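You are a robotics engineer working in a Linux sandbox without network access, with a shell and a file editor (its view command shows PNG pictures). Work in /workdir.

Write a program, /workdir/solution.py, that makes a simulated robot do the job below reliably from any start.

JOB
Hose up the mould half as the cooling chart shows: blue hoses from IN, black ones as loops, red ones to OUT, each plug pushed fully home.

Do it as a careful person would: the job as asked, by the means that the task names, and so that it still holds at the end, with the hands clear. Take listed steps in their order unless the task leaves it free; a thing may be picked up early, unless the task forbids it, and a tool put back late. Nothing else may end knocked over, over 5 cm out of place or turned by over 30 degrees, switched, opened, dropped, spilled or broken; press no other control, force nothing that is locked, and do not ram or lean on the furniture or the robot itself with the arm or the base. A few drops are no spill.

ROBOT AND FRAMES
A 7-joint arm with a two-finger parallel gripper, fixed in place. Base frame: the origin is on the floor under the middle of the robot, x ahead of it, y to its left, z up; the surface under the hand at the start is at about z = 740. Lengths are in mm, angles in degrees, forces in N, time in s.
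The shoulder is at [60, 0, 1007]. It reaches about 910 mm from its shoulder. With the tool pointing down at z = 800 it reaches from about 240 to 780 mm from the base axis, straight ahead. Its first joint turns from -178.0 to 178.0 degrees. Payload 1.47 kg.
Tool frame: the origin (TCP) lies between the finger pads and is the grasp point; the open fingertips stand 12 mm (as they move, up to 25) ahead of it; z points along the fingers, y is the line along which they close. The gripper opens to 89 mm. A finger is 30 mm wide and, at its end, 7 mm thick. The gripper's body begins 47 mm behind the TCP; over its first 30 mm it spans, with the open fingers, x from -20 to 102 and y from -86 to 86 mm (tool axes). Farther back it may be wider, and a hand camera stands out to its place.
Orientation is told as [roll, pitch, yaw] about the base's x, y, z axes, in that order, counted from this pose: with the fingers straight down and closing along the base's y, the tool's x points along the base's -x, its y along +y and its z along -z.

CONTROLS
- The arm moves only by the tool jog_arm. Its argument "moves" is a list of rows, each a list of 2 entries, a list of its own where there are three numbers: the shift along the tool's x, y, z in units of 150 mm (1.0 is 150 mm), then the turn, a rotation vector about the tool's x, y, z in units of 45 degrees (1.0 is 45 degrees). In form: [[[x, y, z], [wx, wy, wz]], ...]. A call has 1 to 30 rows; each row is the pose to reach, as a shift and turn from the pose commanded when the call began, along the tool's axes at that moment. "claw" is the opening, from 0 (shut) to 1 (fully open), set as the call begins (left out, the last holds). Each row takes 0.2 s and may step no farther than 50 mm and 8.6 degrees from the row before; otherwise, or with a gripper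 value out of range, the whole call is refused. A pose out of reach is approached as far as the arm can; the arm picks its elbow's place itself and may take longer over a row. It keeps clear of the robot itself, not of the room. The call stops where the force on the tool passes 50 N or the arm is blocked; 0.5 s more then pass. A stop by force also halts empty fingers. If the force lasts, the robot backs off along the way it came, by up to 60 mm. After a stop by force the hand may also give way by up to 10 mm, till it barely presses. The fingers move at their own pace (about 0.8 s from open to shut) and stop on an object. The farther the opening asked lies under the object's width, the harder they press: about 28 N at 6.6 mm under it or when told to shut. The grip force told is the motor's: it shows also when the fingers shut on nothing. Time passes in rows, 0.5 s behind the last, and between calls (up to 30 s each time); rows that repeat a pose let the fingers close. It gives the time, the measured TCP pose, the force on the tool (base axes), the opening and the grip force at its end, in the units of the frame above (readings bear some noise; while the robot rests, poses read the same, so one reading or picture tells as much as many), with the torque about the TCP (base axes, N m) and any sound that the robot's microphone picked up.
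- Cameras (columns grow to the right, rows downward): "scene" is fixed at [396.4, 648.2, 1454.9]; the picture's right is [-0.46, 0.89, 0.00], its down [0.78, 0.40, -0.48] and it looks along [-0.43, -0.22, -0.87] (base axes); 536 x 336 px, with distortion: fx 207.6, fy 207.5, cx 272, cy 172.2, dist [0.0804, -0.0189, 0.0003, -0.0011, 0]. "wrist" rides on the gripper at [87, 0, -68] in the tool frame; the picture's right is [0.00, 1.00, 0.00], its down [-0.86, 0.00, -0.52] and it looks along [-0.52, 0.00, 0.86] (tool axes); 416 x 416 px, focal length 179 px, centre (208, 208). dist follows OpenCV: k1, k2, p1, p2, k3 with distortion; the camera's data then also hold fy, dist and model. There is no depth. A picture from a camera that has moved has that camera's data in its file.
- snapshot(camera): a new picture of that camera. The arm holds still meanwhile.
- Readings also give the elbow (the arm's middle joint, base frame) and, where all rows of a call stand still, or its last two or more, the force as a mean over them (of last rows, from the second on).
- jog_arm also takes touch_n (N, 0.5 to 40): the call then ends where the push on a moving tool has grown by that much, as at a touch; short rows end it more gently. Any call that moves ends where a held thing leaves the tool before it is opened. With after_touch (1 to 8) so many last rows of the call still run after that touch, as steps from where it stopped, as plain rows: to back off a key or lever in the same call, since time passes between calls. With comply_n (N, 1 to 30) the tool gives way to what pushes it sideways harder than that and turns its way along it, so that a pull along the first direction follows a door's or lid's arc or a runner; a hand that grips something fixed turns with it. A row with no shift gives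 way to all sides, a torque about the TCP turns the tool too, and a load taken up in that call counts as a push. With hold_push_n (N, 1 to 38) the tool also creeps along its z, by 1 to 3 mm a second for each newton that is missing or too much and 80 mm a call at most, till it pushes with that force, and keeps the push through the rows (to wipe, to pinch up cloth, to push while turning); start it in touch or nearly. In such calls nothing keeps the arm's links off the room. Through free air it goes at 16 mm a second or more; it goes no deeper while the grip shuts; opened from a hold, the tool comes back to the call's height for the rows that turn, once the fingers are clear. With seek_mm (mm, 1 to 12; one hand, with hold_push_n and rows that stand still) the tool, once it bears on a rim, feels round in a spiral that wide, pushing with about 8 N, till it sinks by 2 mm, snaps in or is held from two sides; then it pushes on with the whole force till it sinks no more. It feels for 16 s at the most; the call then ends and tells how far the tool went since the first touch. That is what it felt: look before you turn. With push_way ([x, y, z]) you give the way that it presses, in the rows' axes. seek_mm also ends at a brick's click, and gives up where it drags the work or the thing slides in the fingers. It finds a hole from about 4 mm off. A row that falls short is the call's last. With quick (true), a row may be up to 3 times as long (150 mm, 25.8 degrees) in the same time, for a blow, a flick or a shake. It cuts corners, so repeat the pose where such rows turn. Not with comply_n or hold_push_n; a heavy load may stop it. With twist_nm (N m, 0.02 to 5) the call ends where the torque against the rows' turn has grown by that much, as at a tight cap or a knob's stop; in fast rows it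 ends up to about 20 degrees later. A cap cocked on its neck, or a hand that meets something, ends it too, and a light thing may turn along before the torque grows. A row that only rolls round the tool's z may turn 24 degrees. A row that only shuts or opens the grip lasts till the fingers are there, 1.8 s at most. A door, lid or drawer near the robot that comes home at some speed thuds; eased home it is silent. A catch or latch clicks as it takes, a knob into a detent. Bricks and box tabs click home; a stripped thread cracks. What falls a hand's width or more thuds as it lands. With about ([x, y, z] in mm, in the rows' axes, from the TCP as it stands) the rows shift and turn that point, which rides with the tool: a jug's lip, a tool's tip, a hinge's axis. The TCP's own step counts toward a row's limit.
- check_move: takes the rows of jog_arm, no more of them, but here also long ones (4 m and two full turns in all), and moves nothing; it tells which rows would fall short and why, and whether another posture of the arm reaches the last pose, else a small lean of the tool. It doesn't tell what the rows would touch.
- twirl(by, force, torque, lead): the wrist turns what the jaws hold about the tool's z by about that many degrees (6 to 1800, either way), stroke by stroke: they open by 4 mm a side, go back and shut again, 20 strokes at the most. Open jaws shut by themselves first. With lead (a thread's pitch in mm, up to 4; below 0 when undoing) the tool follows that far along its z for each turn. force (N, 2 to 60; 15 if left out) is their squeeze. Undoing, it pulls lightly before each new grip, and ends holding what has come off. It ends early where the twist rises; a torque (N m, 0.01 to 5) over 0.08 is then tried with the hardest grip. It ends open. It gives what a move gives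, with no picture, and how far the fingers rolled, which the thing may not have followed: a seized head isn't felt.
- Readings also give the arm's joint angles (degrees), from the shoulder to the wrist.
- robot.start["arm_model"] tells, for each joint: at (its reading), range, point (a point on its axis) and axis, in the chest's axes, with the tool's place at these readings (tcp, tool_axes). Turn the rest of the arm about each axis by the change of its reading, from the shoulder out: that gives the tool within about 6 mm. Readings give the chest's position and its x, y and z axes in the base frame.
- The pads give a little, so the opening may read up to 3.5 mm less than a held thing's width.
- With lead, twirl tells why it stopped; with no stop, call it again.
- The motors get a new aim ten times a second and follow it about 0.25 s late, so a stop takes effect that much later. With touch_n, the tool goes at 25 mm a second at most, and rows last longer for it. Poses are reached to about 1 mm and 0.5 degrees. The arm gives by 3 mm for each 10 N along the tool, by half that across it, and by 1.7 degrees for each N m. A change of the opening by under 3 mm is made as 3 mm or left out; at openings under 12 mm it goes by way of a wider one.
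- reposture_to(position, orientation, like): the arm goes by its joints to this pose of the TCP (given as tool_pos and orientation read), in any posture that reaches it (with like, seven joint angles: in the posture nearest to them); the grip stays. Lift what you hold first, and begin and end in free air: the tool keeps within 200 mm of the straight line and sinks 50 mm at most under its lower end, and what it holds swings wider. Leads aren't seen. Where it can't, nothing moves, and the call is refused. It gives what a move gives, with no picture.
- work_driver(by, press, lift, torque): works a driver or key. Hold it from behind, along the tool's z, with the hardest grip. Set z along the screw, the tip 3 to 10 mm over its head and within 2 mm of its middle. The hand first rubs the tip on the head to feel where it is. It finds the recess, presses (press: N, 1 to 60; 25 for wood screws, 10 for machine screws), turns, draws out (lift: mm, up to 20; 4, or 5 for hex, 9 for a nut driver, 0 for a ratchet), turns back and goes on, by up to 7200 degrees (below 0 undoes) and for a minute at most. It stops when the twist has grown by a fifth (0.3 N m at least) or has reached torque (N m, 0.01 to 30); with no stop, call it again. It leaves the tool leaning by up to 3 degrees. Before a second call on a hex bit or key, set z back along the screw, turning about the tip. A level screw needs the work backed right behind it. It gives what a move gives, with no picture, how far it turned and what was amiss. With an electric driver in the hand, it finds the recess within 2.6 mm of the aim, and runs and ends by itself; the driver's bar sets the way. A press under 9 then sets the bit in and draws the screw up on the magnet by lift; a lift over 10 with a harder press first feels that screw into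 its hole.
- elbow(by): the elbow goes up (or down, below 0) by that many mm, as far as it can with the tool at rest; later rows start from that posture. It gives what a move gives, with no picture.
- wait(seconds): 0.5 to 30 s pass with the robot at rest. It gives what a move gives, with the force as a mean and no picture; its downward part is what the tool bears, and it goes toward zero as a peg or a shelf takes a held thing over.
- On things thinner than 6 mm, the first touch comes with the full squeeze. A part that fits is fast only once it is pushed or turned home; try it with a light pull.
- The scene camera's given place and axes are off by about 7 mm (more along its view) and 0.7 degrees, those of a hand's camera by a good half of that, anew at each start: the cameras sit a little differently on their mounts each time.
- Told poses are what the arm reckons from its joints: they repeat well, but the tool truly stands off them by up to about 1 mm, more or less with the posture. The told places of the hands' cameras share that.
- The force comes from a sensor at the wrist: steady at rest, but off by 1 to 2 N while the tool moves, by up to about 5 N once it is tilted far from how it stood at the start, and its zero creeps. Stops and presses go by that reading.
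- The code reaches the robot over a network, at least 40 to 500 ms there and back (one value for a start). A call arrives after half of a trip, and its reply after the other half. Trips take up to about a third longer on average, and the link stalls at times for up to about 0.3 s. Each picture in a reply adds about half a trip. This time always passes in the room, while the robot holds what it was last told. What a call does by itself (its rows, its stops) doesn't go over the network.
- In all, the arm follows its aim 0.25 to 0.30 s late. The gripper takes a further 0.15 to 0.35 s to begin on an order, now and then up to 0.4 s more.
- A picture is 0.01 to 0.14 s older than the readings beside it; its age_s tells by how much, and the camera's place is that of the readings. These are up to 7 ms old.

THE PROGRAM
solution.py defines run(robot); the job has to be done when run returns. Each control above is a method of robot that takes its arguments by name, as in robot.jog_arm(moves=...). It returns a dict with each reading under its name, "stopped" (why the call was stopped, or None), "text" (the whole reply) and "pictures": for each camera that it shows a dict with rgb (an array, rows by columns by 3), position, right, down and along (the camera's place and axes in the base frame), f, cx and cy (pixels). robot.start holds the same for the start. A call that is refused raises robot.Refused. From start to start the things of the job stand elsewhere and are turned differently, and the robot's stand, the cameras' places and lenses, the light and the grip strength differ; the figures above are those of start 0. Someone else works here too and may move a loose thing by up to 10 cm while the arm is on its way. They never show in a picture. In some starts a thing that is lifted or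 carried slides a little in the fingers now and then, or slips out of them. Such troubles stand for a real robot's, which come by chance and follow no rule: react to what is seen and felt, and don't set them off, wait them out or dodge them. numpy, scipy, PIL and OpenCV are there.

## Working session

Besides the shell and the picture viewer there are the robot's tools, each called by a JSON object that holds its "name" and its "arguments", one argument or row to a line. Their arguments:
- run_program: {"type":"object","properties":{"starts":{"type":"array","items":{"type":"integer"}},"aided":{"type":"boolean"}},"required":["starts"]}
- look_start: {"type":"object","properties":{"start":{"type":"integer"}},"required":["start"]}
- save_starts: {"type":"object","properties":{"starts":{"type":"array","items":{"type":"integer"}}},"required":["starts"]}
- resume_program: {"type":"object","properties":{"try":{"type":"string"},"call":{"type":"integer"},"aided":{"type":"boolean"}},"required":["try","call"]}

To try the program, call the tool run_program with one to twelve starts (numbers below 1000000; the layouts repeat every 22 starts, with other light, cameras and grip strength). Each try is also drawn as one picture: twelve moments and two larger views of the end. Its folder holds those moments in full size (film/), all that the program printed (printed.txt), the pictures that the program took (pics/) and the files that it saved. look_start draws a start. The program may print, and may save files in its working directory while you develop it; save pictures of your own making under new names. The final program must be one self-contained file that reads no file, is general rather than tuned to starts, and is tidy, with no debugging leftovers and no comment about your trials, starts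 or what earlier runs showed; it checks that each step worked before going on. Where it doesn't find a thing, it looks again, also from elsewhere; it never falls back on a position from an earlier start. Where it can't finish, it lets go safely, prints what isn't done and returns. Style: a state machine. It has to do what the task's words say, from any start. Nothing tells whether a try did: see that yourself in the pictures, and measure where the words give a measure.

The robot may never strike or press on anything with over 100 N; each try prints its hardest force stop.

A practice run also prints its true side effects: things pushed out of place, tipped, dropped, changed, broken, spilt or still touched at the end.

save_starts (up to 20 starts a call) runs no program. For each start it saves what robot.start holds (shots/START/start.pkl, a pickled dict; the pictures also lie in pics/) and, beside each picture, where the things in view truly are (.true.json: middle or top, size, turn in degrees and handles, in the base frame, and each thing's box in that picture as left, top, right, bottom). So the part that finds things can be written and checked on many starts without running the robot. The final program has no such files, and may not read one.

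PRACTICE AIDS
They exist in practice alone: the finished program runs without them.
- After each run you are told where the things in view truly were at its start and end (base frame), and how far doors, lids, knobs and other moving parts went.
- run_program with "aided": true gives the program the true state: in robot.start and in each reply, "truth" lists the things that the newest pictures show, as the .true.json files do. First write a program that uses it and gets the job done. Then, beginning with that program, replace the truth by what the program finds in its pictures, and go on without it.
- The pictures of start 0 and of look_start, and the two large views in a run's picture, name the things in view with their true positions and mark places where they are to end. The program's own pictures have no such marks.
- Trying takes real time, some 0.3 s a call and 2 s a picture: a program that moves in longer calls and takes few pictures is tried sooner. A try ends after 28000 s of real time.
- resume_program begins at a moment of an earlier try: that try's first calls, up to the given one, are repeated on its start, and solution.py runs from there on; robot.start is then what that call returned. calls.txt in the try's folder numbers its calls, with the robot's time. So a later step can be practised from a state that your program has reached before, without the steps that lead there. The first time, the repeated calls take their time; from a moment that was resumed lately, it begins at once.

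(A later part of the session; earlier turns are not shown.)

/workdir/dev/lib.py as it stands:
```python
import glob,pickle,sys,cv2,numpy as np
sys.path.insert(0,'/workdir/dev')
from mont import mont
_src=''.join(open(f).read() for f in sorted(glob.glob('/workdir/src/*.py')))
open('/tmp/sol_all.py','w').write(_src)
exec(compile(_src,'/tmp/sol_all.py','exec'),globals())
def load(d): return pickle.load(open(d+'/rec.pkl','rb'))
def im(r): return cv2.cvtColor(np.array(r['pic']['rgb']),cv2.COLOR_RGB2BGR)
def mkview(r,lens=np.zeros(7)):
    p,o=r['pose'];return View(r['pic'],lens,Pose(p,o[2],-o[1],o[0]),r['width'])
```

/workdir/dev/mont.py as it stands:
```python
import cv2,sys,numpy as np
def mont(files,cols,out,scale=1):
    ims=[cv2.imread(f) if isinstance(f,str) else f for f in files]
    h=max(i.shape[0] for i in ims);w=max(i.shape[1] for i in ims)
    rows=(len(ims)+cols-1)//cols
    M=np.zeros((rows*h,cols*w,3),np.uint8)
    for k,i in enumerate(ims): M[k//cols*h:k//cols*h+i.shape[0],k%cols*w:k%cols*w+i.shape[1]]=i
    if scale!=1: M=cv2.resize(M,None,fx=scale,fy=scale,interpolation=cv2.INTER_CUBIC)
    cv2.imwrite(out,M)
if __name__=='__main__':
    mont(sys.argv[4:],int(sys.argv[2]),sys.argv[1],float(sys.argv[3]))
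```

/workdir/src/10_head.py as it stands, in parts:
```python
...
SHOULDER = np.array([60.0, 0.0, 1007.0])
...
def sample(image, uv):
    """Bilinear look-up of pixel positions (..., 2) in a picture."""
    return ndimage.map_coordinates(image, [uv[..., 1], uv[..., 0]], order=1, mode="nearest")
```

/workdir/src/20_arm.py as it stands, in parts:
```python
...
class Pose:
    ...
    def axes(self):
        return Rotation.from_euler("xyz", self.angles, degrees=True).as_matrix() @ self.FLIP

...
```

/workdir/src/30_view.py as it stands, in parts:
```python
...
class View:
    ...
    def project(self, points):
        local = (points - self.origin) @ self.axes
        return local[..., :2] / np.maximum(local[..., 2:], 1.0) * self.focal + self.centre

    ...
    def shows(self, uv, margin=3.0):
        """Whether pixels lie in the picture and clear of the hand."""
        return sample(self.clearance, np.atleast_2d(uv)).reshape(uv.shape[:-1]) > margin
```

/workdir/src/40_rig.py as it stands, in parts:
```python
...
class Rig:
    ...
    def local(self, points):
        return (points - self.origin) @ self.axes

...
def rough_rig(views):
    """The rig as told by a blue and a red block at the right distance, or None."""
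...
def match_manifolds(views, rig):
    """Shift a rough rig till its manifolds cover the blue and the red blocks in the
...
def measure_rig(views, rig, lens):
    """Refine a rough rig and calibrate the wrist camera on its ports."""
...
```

{"name": "run_program", "arguments": {
  "starts": [0,1,2,3,4,5,6,7,8,9,10],
  "aided": true
}}

```text
start 0: the program ran to its end; ended at 60 s after 43 calls; force stops 0; side effects: none; picture: runs/010_start0/film.png
truly, at the start (base frame, mm): blue hose middle [366.0, 540.0, 744.0]; blue hose plug middle [253.0, 679.0, 748.0], turned 36.0 degrees; blue hose plug middle [480.0, 400.0, 748.0], turned 21.0 degrees; blue hose middle [294.0, 582.0, 744.0]; blue hose plug middle [168.0, 710.0, 748.0], turned 43.0 degrees; blue hose plug middle [421.0, 454.0, 748.0], turned -134.0 degrees; black hose middle [333.0, 460.0, 744.0]; black hose plug middle [248.0, 582.0, 748.0], turned -135.0 degrees; black hose plug middle [404.0, 328.0, 748.0], turned 24.0 degrees; black hose middle [541.0, 129.0, 744.0]; black hose plug middle [428.0, 228.0, 748.0], turned 47.0 degrees; black hose plug middle [653.0, 30.0, 748.0], turned -126.0 degrees; red hose middle [537.0, 245.0, 744.0]; red hose plug middle [417.0, 379.0, 748.0], turned 39.0 degrees; red hose plug middle [657.0, 111.0, 748.0], turned 37.0 degrees; red hose middle [700.0, 193.0, 744.0]
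truly, at the end (base frame, mm): blue hose middle [366.0, 540.0, 744.0]; blue hose plug middle [253.0, 679.0, 748.0], turned 36.0 degrees; blue hose plug middle [480.0, 400.0, 748.0], turned 21.0 degrees; blue hose middle [294.0, 582.0, 744.0]; blue hose plug middle [168.0, 710.0, 748.0], turned 43.0 degrees; blue hose plug middle [421.0, 454.0, 748.0], turned -134.0 degrees; black hose middle [333.0, 460.0, 744.0]; black hose plug middle [248.0, 582.0, 748.0], turned -135.0 degrees; black hose plug middle [404.0, 328.0, 748.0], turned 24.0 degrees; black hose middle [541.0, 129.0, 744.0]; black hose plug middle [428.0, 228.0, 748.0], turned 47.0 degrees; black hose plug middle [653.0, 30.0, 748.0], turned -126.0 degrees; red hose middle [537.0, 245.0, 744.0]; red hose plug middle [417.0, 379.0, 748.0], turned 39.0 degrees; red hose plug middle [657.0, 111.0, 748.0], turned 37.0 degrees; red hose middle [700.0, 193.0, 744.0]
rig 2 0.98 [ 0.4  1.4 -0.5] [536.2 417.3 787.5] 45.05 [ 4.8607e+00  2.2444e+00 -1.9810e-01 -1.2000e-03 -5.5000e-03  4.9000e-03
  8.0000e-04]

start 1: the program ran to its end; ended at 63 s after 41 calls; force stops 0; side effects: none; picture: runs/010_start1/film.png
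truly, at the start (base frame, mm): blue hose middle [327.0, 461.0, 744.0]; blue hose plug middle [193.0, 581.0, 748.0], turned 45.0 degrees; blue hose plug middle [461.0, 341.0, 748.0], turned -116.0 degrees; blue hose middle [291.0, 570.0, 744.0]; blue hose plug middle [165.0, 698.0, 748.0], turned 42.0 degrees; blue hose plug middle [417.0, 442.0, 748.0], turned -120.0 degrees; black hose middle [229.0, 388.0, 744.0]; black hose plug middle [106.0, 473.0, 748.0], turned 53.0 degrees; black hose plug middle [352.0, 302.0, 748.0], turned -120.0 degrees; black hose middle [499.0, 112.0, 744.0]; black hose plug middle [391.0, 215.0, 748.0], turned 44.0 degrees; black hose plug middle [607.0, 8.0, 748.0], turned -129.0 degrees; red hose middle [603.0, 64.0, 744.0]; red hose plug middle [460.0, 172.0, 748.0], turned 50.0 degrees; red hose plug middle [747.0, -44.0, 748.0], turned 49.0 degrees; red hose middle [607.0, 206.0, 744.0]
truly, at the end (base frame, mm): blue hose middle [327.0, 461.0, 744.0]; blue hose plug middle [193.0, 581.0, 748.0], turned 45.0 degrees; blue hose plug middle [461.0, 341.0, 748.0], turned -116.0 degrees; blue hose middle [291.0, 570.0, 744.0]; blue hose plug middle [165.0, 698.0, 748.0], turned 42.0 degrees; blue hose plug middle [417.0, 442.0, 748.0], turned -120.0 degrees; black hose middle [229.0, 388.0, 744.0]; black hose plug middle [106.0, 473.0, 748.0], turned 53.0 degrees; black hose plug middle [352.0, 302.0, 748.0], turned -120.0 degrees; black hose middle [499.0, 112.0, 744.0]; black hose plug middle [391.0, 215.0, 748.0], turned 44.0 degrees; black hose plug middle [607.0, 8.0, 748.0], turned -129.0 degrees; red hose middle [603.0, 64.0, 744.0]; red hose plug middle [460.0, 172.0, 748.0], turned 50.0 degrees; red hose plug middle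 [747.0, -44.0, 748.0], turned 49.0 degrees; red hose middle [607.0, 206.0, 744.0]
rig 2 0.98 [ 0.7  2.8 -0.4] [501.2 382.1 787.6] 45.01 [ 4.5953e+00  1.3312e+00 -1.2510e-01  2.1000e-03 -1.0000e-04  9.9000e-03
  1.0000e-04]

start 2: the program ran to its end; ended at 75 s after 43 calls; force stops 0; side effects: none; picture: runs/010_start2/film.png
truly, at the start (base frame, mm): blue hose middle [331.0, 475.0, 744.0]; blue hose plug middle [222.0, 618.0, 748.0], turned 35.0 degrees; blue hose plug middle [441.0, 332.0, 748.0], turned -127.0 degrees; blue hose middle [252.0, 477.0, 744.0]; blue hose plug middle [130.0, 609.0, 748.0], turned 40.0 degrees; blue hose plug middle [374.0, 346.0, 748.0], turned -121.0 degrees; black hose middle [153.0, 429.0, 744.0]; black hose plug middle [36.0, 522.0, 748.0], turned 49.0 degrees; black hose plug middle [270.0, 335.0, 748.0], turned -124.0 degrees; black hose middle [467.0, 123.0, 744.0]; black hose plug middle [347.0, 213.0, 748.0], turned 51.0 degrees; black hose plug middle [586.0, 32.0, 748.0], turned -122.0 degrees; red hose middle [650.0, 72.0, 744.0]; red hose plug middle [514.0, 189.0, 748.0], turned 47.0 degrees; red hose plug middle [786.0, -45.0, 748.0], turned 45.0 degrees; red hose middle [648.0, 166.0, 744.0]
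truly, at the end (base frame, mm): blue hose middle [331.0, 475.0, 744.0]; blue hose plug middle [222.0, 618.0, 748.0], turned 35.0 degrees; blue hose plug middle [441.0, 332.0, 748.0], turned -127.0 degrees; blue hose middle [252.0, 477.0, 744.0]; blue hose plug middle [130.0, 609.0, 748.0], turned 40.0 degrees; blue hose plug middle [374.0, 346.0, 748.0], turned -121.0 degrees; black hose middle [153.0, 429.0, 744.0]; black hose plug middle [36.0, 522.0, 748.0], turned 49.0 degrees; black hose plug middle [270.0, 335.0, 748.0], turned -124.0 degrees; black hose middle [467.0, 123.0, 744.0]; black hose plug middle [347.0, 213.0, 748.0], turned 51.0 degrees; black hose plug middle [586.0, 32.0, 748.0], turned -122.0 degrees; red hose middle [650.0, 72.0, 744.0]; red hose plug middle [514.0, 189.0, 748.0], turned 47.0 degrees; red hose plug middle [786.0, -45.0, 748.0], turned 45.0 degrees; red hose middle [648.0, 166.0, 744.0]
rig 2 0.97 [ 2.2  4.  -0.3] [500.3 382.6 787.7] 45.1 [ 3.3485e+00  1.0263e+00 -1.2174e+00 -2.0000e-03  2.4000e-03 -3.3000e-03
  3.0000e-04]

start 3: the program ran to its end; ended at 66 s after 43 calls; force stops 0; side effects: none; picture: runs/010_start3/film.png
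truly, at the start (base frame, mm): blue hose middle [192.0, 513.0, 744.0]; blue hose plug middle [42.0, 612.0, 748.0], turned 64.0 degrees; blue hose plug middle [334.0, 403.0, 748.0], turned -149.0 degrees; blue hose middle [228.0, 543.0, 748.0]; blue hose plug middle [69.0, 628.0, 748.0], turned -117.0 degrees; blue hose plug middle [389.0, 462.0, 748.0], turned 61.0 degrees; black hose middle [231.0, 407.0, 744.0]; black hose plug middle [107.0, 490.0, 748.0], turned 54.0 degrees; black hose plug middle [356.0, 324.0, 748.0], turned -119.0 degrees; black hose middle [414.0, 136.0, 744.0]; black hose plug middle [316.0, 250.0, 748.0], turned 39.0 degrees; black hose plug middle [511.0, 23.0, 748.0], turned -134.0 degrees; red hose middle [538.0, 151.0, 744.0]; red hose plug middle [417.0, 285.0, 748.0], turned 40.0 degrees; red hose plug middle [659.0, 18.0, 748.0], turned 38.0 degrees; red hose middle [594.0, 199.0, 744.0]
truly, at the end (base frame, mm): blue hose middle [192.0, 513.0, 744.0]; blue hose plug middle [42.0, 612.0, 748.0], turned 64.0 degrees; blue hose plug middle [334.0, 403.0, 748.0], turned -149.0 degrees; blue hose middle [228.0, 543.0, 748.0]; blue hose plug middle [69.0, 628.0, 748.0], turned -117.0 degrees; blue hose plug middle [389.0, 462.0, 748.0], turned 61.0 degrees; black hose middle [231.0, 407.0, 744.0]; black hose plug middle [107.0, 490.0, 748.0], turned 54.0 degrees; black hose plug middle [356.0, 324.0, 748.0], turned -119.0 degrees; black hose middle [414.0, 136.0, 744.0]; black hose plug middle [316.0, 250.0, 748.0], turned 39.0 degrees; black hose plug middle [511.0, 23.0, 748.0], turned -134.0 degrees; red hose middle [538.0, 151.0, 744.0]; red hose plug middle [417.0, 285.0, 748.0], turned 40.0 degrees; red hose plug middle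 [659.0, 18.0, 748.0], turned 38.0 degrees; red hose middle [594.0, 199.0, 744.0]
rig 2 0.97 [-3.6  6.  -0.1] [465.5 417.7 787.9] 44.93 [ 8.3406e+00  5.1570e-01  4.1990e+00  9.0000e-04 -6.6000e-03 -5.9000e-03
  1.0000e-04]

start 4: the program ran to its end; ended at 73 s after 37 calls; force stops 0; side effects: none; picture: runs/010_start4/film.png
truly, at the start (base frame, mm): blue hose middle [345.0, 511.0, 744.0]; blue hose plug middle [263.0, 671.0, 748.0], turned 24.0 degrees; blue hose plug middle [427.0, 351.0, 748.0], turned -105.0 degrees; blue hose middle [428.0, 419.0, 747.0]; blue hose plug middle [305.0, 549.0, 748.0], turned 36.0 degrees; blue hose plug middle [547.0, 284.0, 748.0], turned -138.0 degrees; black hose middle [370.0, 314.0, 744.0]; black hose plug middle [231.0, 370.0, 748.0], turned 66.0 degrees; black hose plug middle [508.0, 257.0, 748.0], turned -107.0 degrees; black hose middle [573.0, -6.0, 744.0]; black hose plug middle [457.0, 89.0, 748.0], turned 49.0 degrees; black hose plug middle [688.0, -102.0, 748.0], turned -125.0 degrees; red hose middle [743.0, 63.0, 744.0]; red hose plug middle [619.0, 192.0, 748.0], turned 41.0 degrees; red hose plug middle [868.0, -67.0, 748.0], turned 39.0 degrees; red hose middle [701.0, 38.0, 744.0]
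truly, at the end (base frame, mm): blue hose middle [345.0, 511.0, 744.0]; blue hose plug middle [263.0, 671.0, 748.0], turned 24.0 degrees; blue hose plug middle [427.0, 351.0, 748.0], turned -105.0 degrees; blue hose middle [428.0, 419.0, 747.0]; blue hose plug middle [305.0, 549.0, 748.0], turned 36.0 degrees; blue hose plug middle [547.0, 284.0, 748.0], turned -138.0 degrees; black hose middle [370.0, 314.0, 744.0]; black hose plug middle [231.0, 370.0, 748.0], turned 66.0 degrees; black hose plug middle [508.0, 257.0, 748.0], turned -107.0 degrees; black hose middle [573.0, -6.0, 744.0]; black hose plug middle [457.0, 89.0, 748.0], turned 49.0 degrees; black hose plug middle [688.0, -102.0, 748.0], turned -125.0 degrees; red hose middle [743.0, 63.0, 744.0]; red hose plug middle [619.0, 192.0, 748.0], turned 41.0 degrees; red hose plug middle [868.0, -67.0, 748.0], turned 39.0 degrees; red hose middle [701.0, 38.0, 744.0]
rig 0 0.95 [-2.   0.7 -0.8] [571.  310.9 787.2] 45.05 [ 4.3420e+00  1.9062e+00  6.8678e+00  2.9000e-03  6.1000e-03 -2.7000e-03
  1.0000e-03]

start 5: the program ran to its end; ended at 65 s after 41 calls; force stops 0; side effects: none; picture: runs/010_start5/film.png
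truly, at the start (base frame, mm): blue hose middle [269.0, 608.0, 744.0]; blue hose plug middle [124.0, 715.0, 748.0], turned 51.0 degrees; blue hose plug middle [414.0, 502.0, 748.0], turned -110.0 degrees; blue hose middle [289.0, 497.0, 744.0]; blue hose plug middle [138.0, 594.0, 748.0], turned 55.0 degrees; blue hose plug middle [441.0, 401.0, 748.0], turned -107.0 degrees; black hose middle [167.0, 500.0, 744.0]; black hose plug middle [67.0, 612.0, 748.0], turned 40.0 degrees; black hose plug middle [267.0, 389.0, 748.0], turned -133.0 degrees; black hose middle [446.0, 198.0, 744.0]; black hose plug middle [328.0, 290.0, 748.0], turned 50.0 degrees; black hose plug middle [563.0, 105.0, 748.0], turned -123.0 degrees; red hose middle [586.0, 150.0, 744.0]; red hose plug middle [473.0, 291.0, 748.0], turned 36.0 degrees; red hose plug middle [698.0, 10.0, 748.0], turned 34.0 degrees; red hose middle [712.0, 227.0, 744.0]
truly, at the end (base frame, mm): blue hose middle [269.0, 608.0, 744.0]; blue hose plug middle [124.0, 715.0, 748.0], turned 51.0 degrees; blue hose plug middle [414.0, 502.0, 748.0], turned -110.0 degrees; blue hose middle [289.0, 497.0, 744.0]; blue hose plug middle [138.0, 594.0, 748.0], turned 55.0 degrees; blue hose plug middle [441.0, 401.0, 748.0], turned -107.0 degrees; black hose middle [167.0, 500.0, 744.0]; black hose plug middle [67.0, 612.0, 748.0], turned 40.0 degrees; black hose plug middle [267.0, 389.0, 748.0], turned -133.0 degrees; black hose middle [446.0, 198.0, 744.0]; black hose plug middle [328.0, 290.0, 748.0], turned 50.0 degrees; black hose plug middle [563.0, 105.0, 748.0], turned -123.0 degrees; red hose middle [586.0, 150.0, 744.0]; red hose plug middle [473.0, 291.0, 748.0], turned 36.0 degrees; red hose plug middle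 [698.0, 10.0, 748.0], turned 34.0 degrees; red hose middle [712.0, 227.0, 744.0]
rig 2 0.89 [-1.6  2.6 -0.6] [500.8 452.1 787.4] 44.96 [ 5.7800e-01  1.1350e-01 -5.7709e+00  5.1000e-03  1.4000e-03  4.0000e-04
  0.0000e+00]

start 6: the program ran to its end; ended at 63 s after 39 calls; force stops 0; side effects: none; picture: runs/010_start6/film.png
truly, at the start (base frame, mm): blue hose middle [476.0, 379.0, 745.0]; blue hose plug middle [331.0, 486.0, 748.0], turned -126.0 degrees; blue hose plug middle [626.0, 280.0, 748.0], turned 56.0 degrees; blue hose middle [351.0, 489.0, 744.0]; blue hose plug middle [204.0, 593.0, 748.0], turned 52.0 degrees; blue hose plug middle [497.0, 385.0, 748.0], turned -78.0 degrees; black hose middle [364.0, 359.0, 744.0]; black hose plug middle [237.0, 439.0, 748.0], turned 56.0 degrees; black hose plug middle [490.0, 278.0, 748.0], turned -117.0 degrees; black hose middle [590.0, 54.0, 744.0]; black hose plug middle [466.0, 137.0, 748.0], turned 54.0 degrees; black hose plug middle [715.0, -30.0, 748.0], turned -119.0 degrees; red hose middle [673.0, 41.0, 744.0]; red hose plug middle [529.0, 149.0, 748.0], turned 50.0 degrees; red hose plug middle [816.0, -67.0, 748.0], turned 49.0 degrees; red hose middle [598.0, 119.0, 744.0]
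truly, at the end (base frame, mm): blue hose middle [476.0, 379.0, 745.0]; blue hose plug middle [331.0, 486.0, 748.0], turned -126.0 degrees; blue hose plug middle [626.0, 280.0, 748.0], turned 56.0 degrees; blue hose middle [351.0, 489.0, 744.0]; blue hose plug middle [204.0, 593.0, 748.0], turned 52.0 degrees; blue hose plug middle [497.0, 385.0, 748.0], turned -78.0 degrees; black hose middle [364.0, 359.0, 744.0]; black hose plug middle [237.0, 439.0, 748.0], turned 56.0 degrees; black hose plug middle [490.0, 278.0, 748.0], turned -117.0 degrees; red hose middle [598.0, 119.0, 744.0]; red hose plug middle [444.0, 212.0, 748.0], turned 56.0 degrees
rig 0 0.94 [-0.6 -0.5  0.4] [607.3 347.4 788.4] 45.05 [ 1.8333e+00  1.5258e+00 -5.3748e+00 -4.0000e-04 -5.8000e-03 -1.0000e-03
 -7.0000e-04]

start 7: the program ran to its end; ended at 58 s after 39 calls; force stops 0; side effects: none; picture: runs/010_start7/film.png
truly, at the start (base frame, mm): blue hose middle [662.0, 82.0, 744.0]; blue hose plug middle [701.0, 257.0, 748.0], turned -15.0 degrees; blue hose plug middle [623.0, -94.0, 748.0], turned -177.0 degrees; blue hose middle [624.0, -2.0, 744.0]; blue hose plug middle [662.0, 174.0, 748.0], turned -15.0 degrees; blue hose plug middle [587.0, -178.0, 748.0], turned -176.0 degrees; black hose middle [475.0, 91.0, 744.0]; black hose plug middle [461.0, 240.0, 748.0], turned 3.0 degrees; black hose plug middle [489.0, -58.0, 748.0], turned -170.0 degrees; black hose middle [469.0, -455.0, 747.0]; black hose plug middle [448.0, -307.0, 748.0], turned 0.0 degrees; black hose plug middle [484.0, -604.0, 748.0], turned -172.0 degrees; red hose middle [464.0, -416.0, 745.0]; red hose plug middle [511.0, -243.0, 748.0], turned 172.0 degrees; red hose plug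 middle [431.0, -592.0, 748.0], turned -7.0 degrees; red hose middle [649.0, -361.0, 744.0]
truly, at the end (base frame, mm): blue hose middle [662.0, 82.0, 744.0]; blue hose plug middle [701.0, 257.0, 748.0], turned -15.0 degrees; blue hose plug middle [623.0, -94.0, 748.0], turned -177.0 degrees; blue hose middle [624.0, -2.0, 744.0]; blue hose plug middle [662.0, 174.0, 748.0], turned -15.0 degrees; blue hose plug middle [587.0, -178.0, 748.0], turned -176.0 degrees; black hose middle [475.0, 91.0, 744.0]; black hose plug middle [461.0, 240.0, 748.0], turned 3.0 degrees; black hose plug middle [489.0, -58.0, 748.0], turned -170.0 degrees; black hose middle [469.0, -455.0, 747.0]; black hose plug middle [448.0, -307.0, 748.0], turned 0.0 degrees; red hose middle [464.0, -416.0, 745.0]; red hose plug middle [511.0, -243.0, 748.0], turned 172.0 degrees; red hose middle [649.0, -361.0, 744.0]; red hose plug middle [637.0, -182.0, 748.0], turned 1.0 degrees
rig 1 0.91 [5.4 0.7 0.3] [ 674.5 -183.9  788.3] 0.02 [ 5.8108e+00  2.6178e+00 -4.6254e+00 -7.3000e-03 -5.1000e-03 -8.0000e-04
  8.0000e-04]

start 8: the program ran to its end; ended at 59 s after 41 calls; force stops 0; side effects: none; picture: runs/010_start8/film.png
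truly, at the start (base frame, mm): blue hose middle [241.0, 573.0, 744.0]; blue hose plug middle [102.0, 687.0, 748.0], turned 48.0 degrees; blue hose plug middle [380.0, 459.0, 748.0], turned -113.0 degrees; blue hose middle [147.0, 573.0, 744.0]; blue hose plug middle [30.0, 710.0, 748.0], turned 38.0 degrees; blue hose plug middle [265.0, 437.0, 748.0], turned -123.0 degrees; black hose middle [95.0, 502.0, 744.0]; black hose plug middle [-26.0, 590.0, 748.0], turned 52.0 degrees; black hose plug middle [216.0, 414.0, 748.0], turned -121.0 degrees; black hose middle [432.0, 246.0, 744.0]; black hose plug middle [315.0, 339.0, 748.0], turned 50.0 degrees; black hose plug middle [549.0, 152.0, 748.0], turned -123.0 degrees; red hose middle [585.0, 175.0, 744.0]; red hose plug middle [437.0, 276.0, 748.0], turned 53.0 degrees; red hose plug middle [734.0, 74.0, 748.0], turned 51.0 degrees; red hose middle [577.0, 290.0, 745.0]
truly, at the end (base frame, mm): blue hose middle [241.0, 573.0, 744.0]; blue hose plug middle [102.0, 687.0, 748.0], turned 48.0 degrees; blue hose plug middle [380.0, 459.0, 748.0], turned -113.0 degrees; blue hose middle [147.0, 573.0, 744.0]; blue hose plug middle [30.0, 710.0, 748.0], turned 38.0 degrees; blue hose plug middle [265.0, 437.0, 748.0], turned -123.0 degrees; black hose middle [95.0, 502.0, 744.0]; black hose plug middle [-26.0, 590.0, 748.0], turned 52.0 degrees; black hose plug middle [216.0, 414.0, 748.0], turned -121.0 degrees; black hose middle [432.0, 246.0, 744.0]; black hose plug middle [315.0, 339.0, 748.0], turned 50.0 degrees; black hose plug middle [549.0, 152.0, 748.0], turned -123.0 degrees; red hose middle [585.0, 175.0, 744.0]; red hose plug middle [437.0, 276.0, 748.0], turned 53.0 degrees; red hose plug middle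 [734.0, 74.0, 748.0], turned 51.0 degrees; red hose middle [577.0, 290.0, 745.0]
rig 2 0.91 [-4.6  3.2  0.7] [430.9 453.8 788.7] 45.03 [ 3.4450e+00 -1.6445e+00  6.5000e-03  2.1000e-03 -4.0000e-04  5.9000e-03
 -1.3000e-03]

start 9: the program ran to its end; ended at 63 s after 41 calls; force stops 0; side effects: none; picture: runs/010_start9/film.png
truly, at the start (base frame, mm): blue hose middle [250.0, 617.0, 744.0]; blue hose plug middle [144.0, 763.0, 748.0], turned 33.0 degrees; blue hose plug middle [356.0, 472.0, 748.0], turned -128.0 degrees; blue hose middle [198.0, 532.0, 744.0]; blue hose plug middle [66.0, 655.0, 748.0], turned 44.0 degrees; blue hose plug middle [329.0, 410.0, 748.0], turned -117.0 degrees; black hose middle [204.0, 429.0, 744.0]; black hose plug middle [93.0, 530.0, 748.0], turned 46.0 degrees; black hose plug middle [314.0, 328.0, 748.0], turned -127.0 degrees; black hose middle [494.0, 180.0, 744.0]; black hose plug middle [398.0, 295.0, 748.0], turned 38.0 degrees; black hose plug middle [590.0, 65.0, 748.0], turned -135.0 degrees; red hose middle [648.0, 240.0, 744.0]; red hose plug middle [527.0, 373.0, 748.0], turned 40.0 degrees; red hose plug middle [769.0, 107.0, 748.0], turned 38.0 degrees; red hose middle [570.0, 279.0, 744.0]
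truly, at the end (base frame, mm): blue hose middle [250.0, 617.0, 744.0]; blue hose plug middle [144.0, 763.0, 748.0], turned 33.0 degrees; blue hose plug middle [356.0, 472.0, 748.0], turned -128.0 degrees; blue hose middle [198.0, 532.0, 744.0]; blue hose plug middle [66.0, 655.0, 748.0], turned 44.0 degrees; blue hose plug middle [329.0, 410.0, 748.0], turned -117.0 degrees; black hose middle [204.0, 429.0, 744.0]; black hose plug middle [93.0, 530.0, 748.0], turned 46.0 degrees; black hose plug middle [314.0, 328.0, 748.0], turned -127.0 degrees; black hose middle [494.0, 180.0, 744.0]; black hose plug middle [398.0, 295.0, 748.0], turned 38.0 degrees; black hose plug middle [590.0, 65.0, 748.0], turned -135.0 degrees; red hose middle [648.0, 240.0, 744.0]; red hose plug middle [527.0, 373.0, 748.0], turned 40.0 degrees; red hose plug middle [769.0, 107.0, 748.0], turned 38.0 degrees; red hose middle [570.0, 279.0, 744.0]
rig 2 0.88 [-0.3  2.5 -1.1] [501.9 451.7 786.9] 44.87 [ 3.4417e+00  1.7108e+00 -1.8840e-01  1.0000e-04 -1.3000e-03 -1.0000e-04
 -5.0000e-04]

start 10: the program ran to its end; ended at 74 s after 41 calls; force stops 0; side effects: none; picture: runs/010_start10/film.png
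truly, at the start (base frame, mm): blue hose middle [244.0, 616.0, 744.0]; blue hose plug middle [130.0, 755.0, 748.0], turned 36.0 degrees; blue hose plug middle [358.0, 477.0, 748.0], turned -125.0 degrees; blue hose middle [276.0, 482.0, 744.0]; blue hose plug middle [175.0, 631.0, 748.0], turned 31.0 degrees; blue hose plug middle [377.0, 333.0, 748.0], turned -130.0 degrees; black hose middle [207.0, 418.0, 744.0]; black hose plug middle [156.0, 559.0, 748.0], turned 18.0 degrees; black hose plug middle [258.0, 277.0, 748.0], turned -155.0 degrees; black hose middle [435.0, 143.0, 744.0]; black hose plug middle [311.0, 227.0, 748.0], turned 54.0 degrees; black hose plug middle [558.0, 59.0, 748.0], turned -119.0 degrees; red hose middle [679.0, 166.0, 744.0]; red hose plug middle [531.0, 267.0, 748.0], turned 53.0 degrees; red hose plug middle [827.0, 64.0, 748.0], turned 51.0 degrees; red hose middle [460.0, 244.0, 744.0]
truly, at the end (base frame, mm): blue hose middle [244.0, 616.0, 744.0]; blue hose plug middle [130.0, 755.0, 748.0], turned 36.0 degrees; blue hose plug middle [358.0, 477.0, 748.0], turned -125.0 degrees; blue hose middle [276.0, 482.0, 744.0]; blue hose plug middle [175.0, 631.0, 748.0], turned 31.0 degrees; blue hose plug middle [377.0, 333.0, 748.0], turned -130.0 degrees; black hose middle [207.0, 418.0, 744.0]; black hose plug middle [156.0, 559.0, 748.0], turned 18.0 degrees; black hose middle [435.0, 143.0, 744.0]; black hose plug middle [311.0, 227.0, 748.0], turned 54.0 degrees; black hose plug middle [558.0, 59.0, 748.0], turned -119.0 degrees; red hose middle [679.0, 166.0, 744.0]; red hose plug middle [531.0, 267.0, 748.0], turned 53.0 degrees; red hose plug middle [827.0, 64.0, 748.0], turned 51.0 degrees; red hose middle [460.0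, 244.0, 744.0]; red hose plug middle [299.0, 324.0, 748.0], turned 61.0 degrees
rig 2 0.94 [-5.2  4.1 -0.3] [465.  418.1 787.7] 45.03 [ 2.2747e+00 -2.5540e+00 -2.0224e+00 -1.5000e-03 -6.7000e-03 -4.1000e-03
  3.0000e-04]
```

```bash
cd /workdir; cat >> dev/lib.py <<'E'
import os
def calib(d):
    f=d+'/cal.pkl'
    if os.path.exists(f): o,y,lens=pickle.load(open(f,'rb')); return Rig(o,y),lens
    R=load(d);rig=rough_rig([mkview(r) for r in R if r['tag']=='find']);rig,_=match_manifolds([mkview(r) for r in R if r['tag']=='survey'][:3],rig)
    rig,lens=measure_rig([mkview(r) for r in R if r['tag']=='cal'],rig,np.zeros(7));pickle.dump((rig.origin,rig.yaw,lens),open(f,'wb'));return rig,lens
def true_plugs(recs):
    T={}
    for r in recs:
        for t in r['truth'] or []: T[(t['name'],tuple(t['centre']))]=t
    ends=[(t['name'],np.array(c)) for t in T.values() if 'corners' in t for c in t['corners']];out=[]
    for t in T.values():
        if 'plug' in t['name']:
            c=np.array(t['centre']);out.append((t['name'].split()[0],c,t['yaw'],t['tilt']))
    return out
def ortho(V,rig,s=2.0):
    a,l=np.mgrid[60:-460:-s,620:-620:-s];P=rig.origin+np.stack([a,l,0*a-44],-1)@rig.axes.T
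    best=np.zeros(a.shape);I=np.zeros(a.shape+(3,))
    for v in V:
        uv=v.project(P);w=v.shows(uv)/np.linalg.norm(P-v.origin,axis=-1)*(((P-v.origin)@v.axes[:,2])>10)
        m=w>best;best[m]=w[m]
        for c in range(3): I[...,2-c][m]=sample(v.rgb[...,c],uv)[m]
    return I.clip(0,255).astype(np.uint8)
E
python3 - <<'E'
import sys,time; sys.path.insert(0,'dev')
from lib import *
L=[]
for i in range(11):
    d=f'runs/010_start{i}';R=load(d);rig,lens=calib(d)
    I=ortho([mkview(r,lens) for r in R if r['tag']=='survey'],rig,2.3)
    s=rig.local(SHOULDER);c=(int((620-s[1])/2.3),int((60-s[0])/2.3))
    for rad in (200,725): cv2.circle(I,c,int(rad/2.3),(0,255,0),1)
    cv2.putText(I,str(i),(5,20),0,.7,(255,255,255),2);L.append(I)
    print(i,s[:2].round(),sorted((int(rig.local(c)[0]),int(rig.local(c)[1]),n[:3]) for n,c,y,t in true_plugs(R))[::-1][:4], min(int(rig.local(c)[0]) for n,c,y,t in true_plugs(R)))
mont(L,3,'dev/a.png')
E
```

```text
0 [-632.   42.] [(-14, 385, 'blu'), (-51, 27, 'blu'), (-52, 467, 'blu'), (-55, 107, 'blu')] -210
1 [-582.   42.] [(1, -371, 'red'), (-14, 461, 'blu'), (-17, 101, 'blu'), (-57, 0, 'blu')] -215
2 [-582.   42.] [(-29, 363, 'blu'), (-77, 6, 'blu'), (-101, 422, 'blu'), (-101, -504, 'red')] -228
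3 [-582.   -9.] [(-22, 85, 'blu'), (-103, 82, 'blu'), (-128, -59, 'red'), (-132, 428, 'blu')] -246
4 [-581.  142.] [(37, 472, 'blu'), (-19, 356, 'blu'), (-36, -1, 'blu'), (-50, -117, 'red')] -237
5 [-631.   -8.] [(-26, 96, 'blu'), (-78, 6, 'blu'), (-80, 452, 'blu'), (-133, -94, 'red')] -236
6 [-633.  142.] [(-34, -60, 'blu'), (-51, 104, 'blu'), (-97, 293, 'blu'), (-111, 458, 'blu')] -248
7 [-614.  184.] [(26, 440, 'blu'), (-12, 357, 'blu'), (-12, -356, 'red'), (-37, 1, 'red')] -243
8 [-583.  -58.] [(-32, 39, 'blu'), (-54, -482, 'red'), (-67, 397, 'blu'), (-102, 464, 'blu')] -226
9 [-632.   -8.] [(-34, 473, 'blu'), (-37, -73, 'red'), (-53, -432, 'red'), (-68, 9, 'red')] -234
10 [-582.   -9.] [(5, -506, 'red'), (1, 475, 'blu'), (-33, 117, 'blu'), (-54, 355, 'blu')] -246
```

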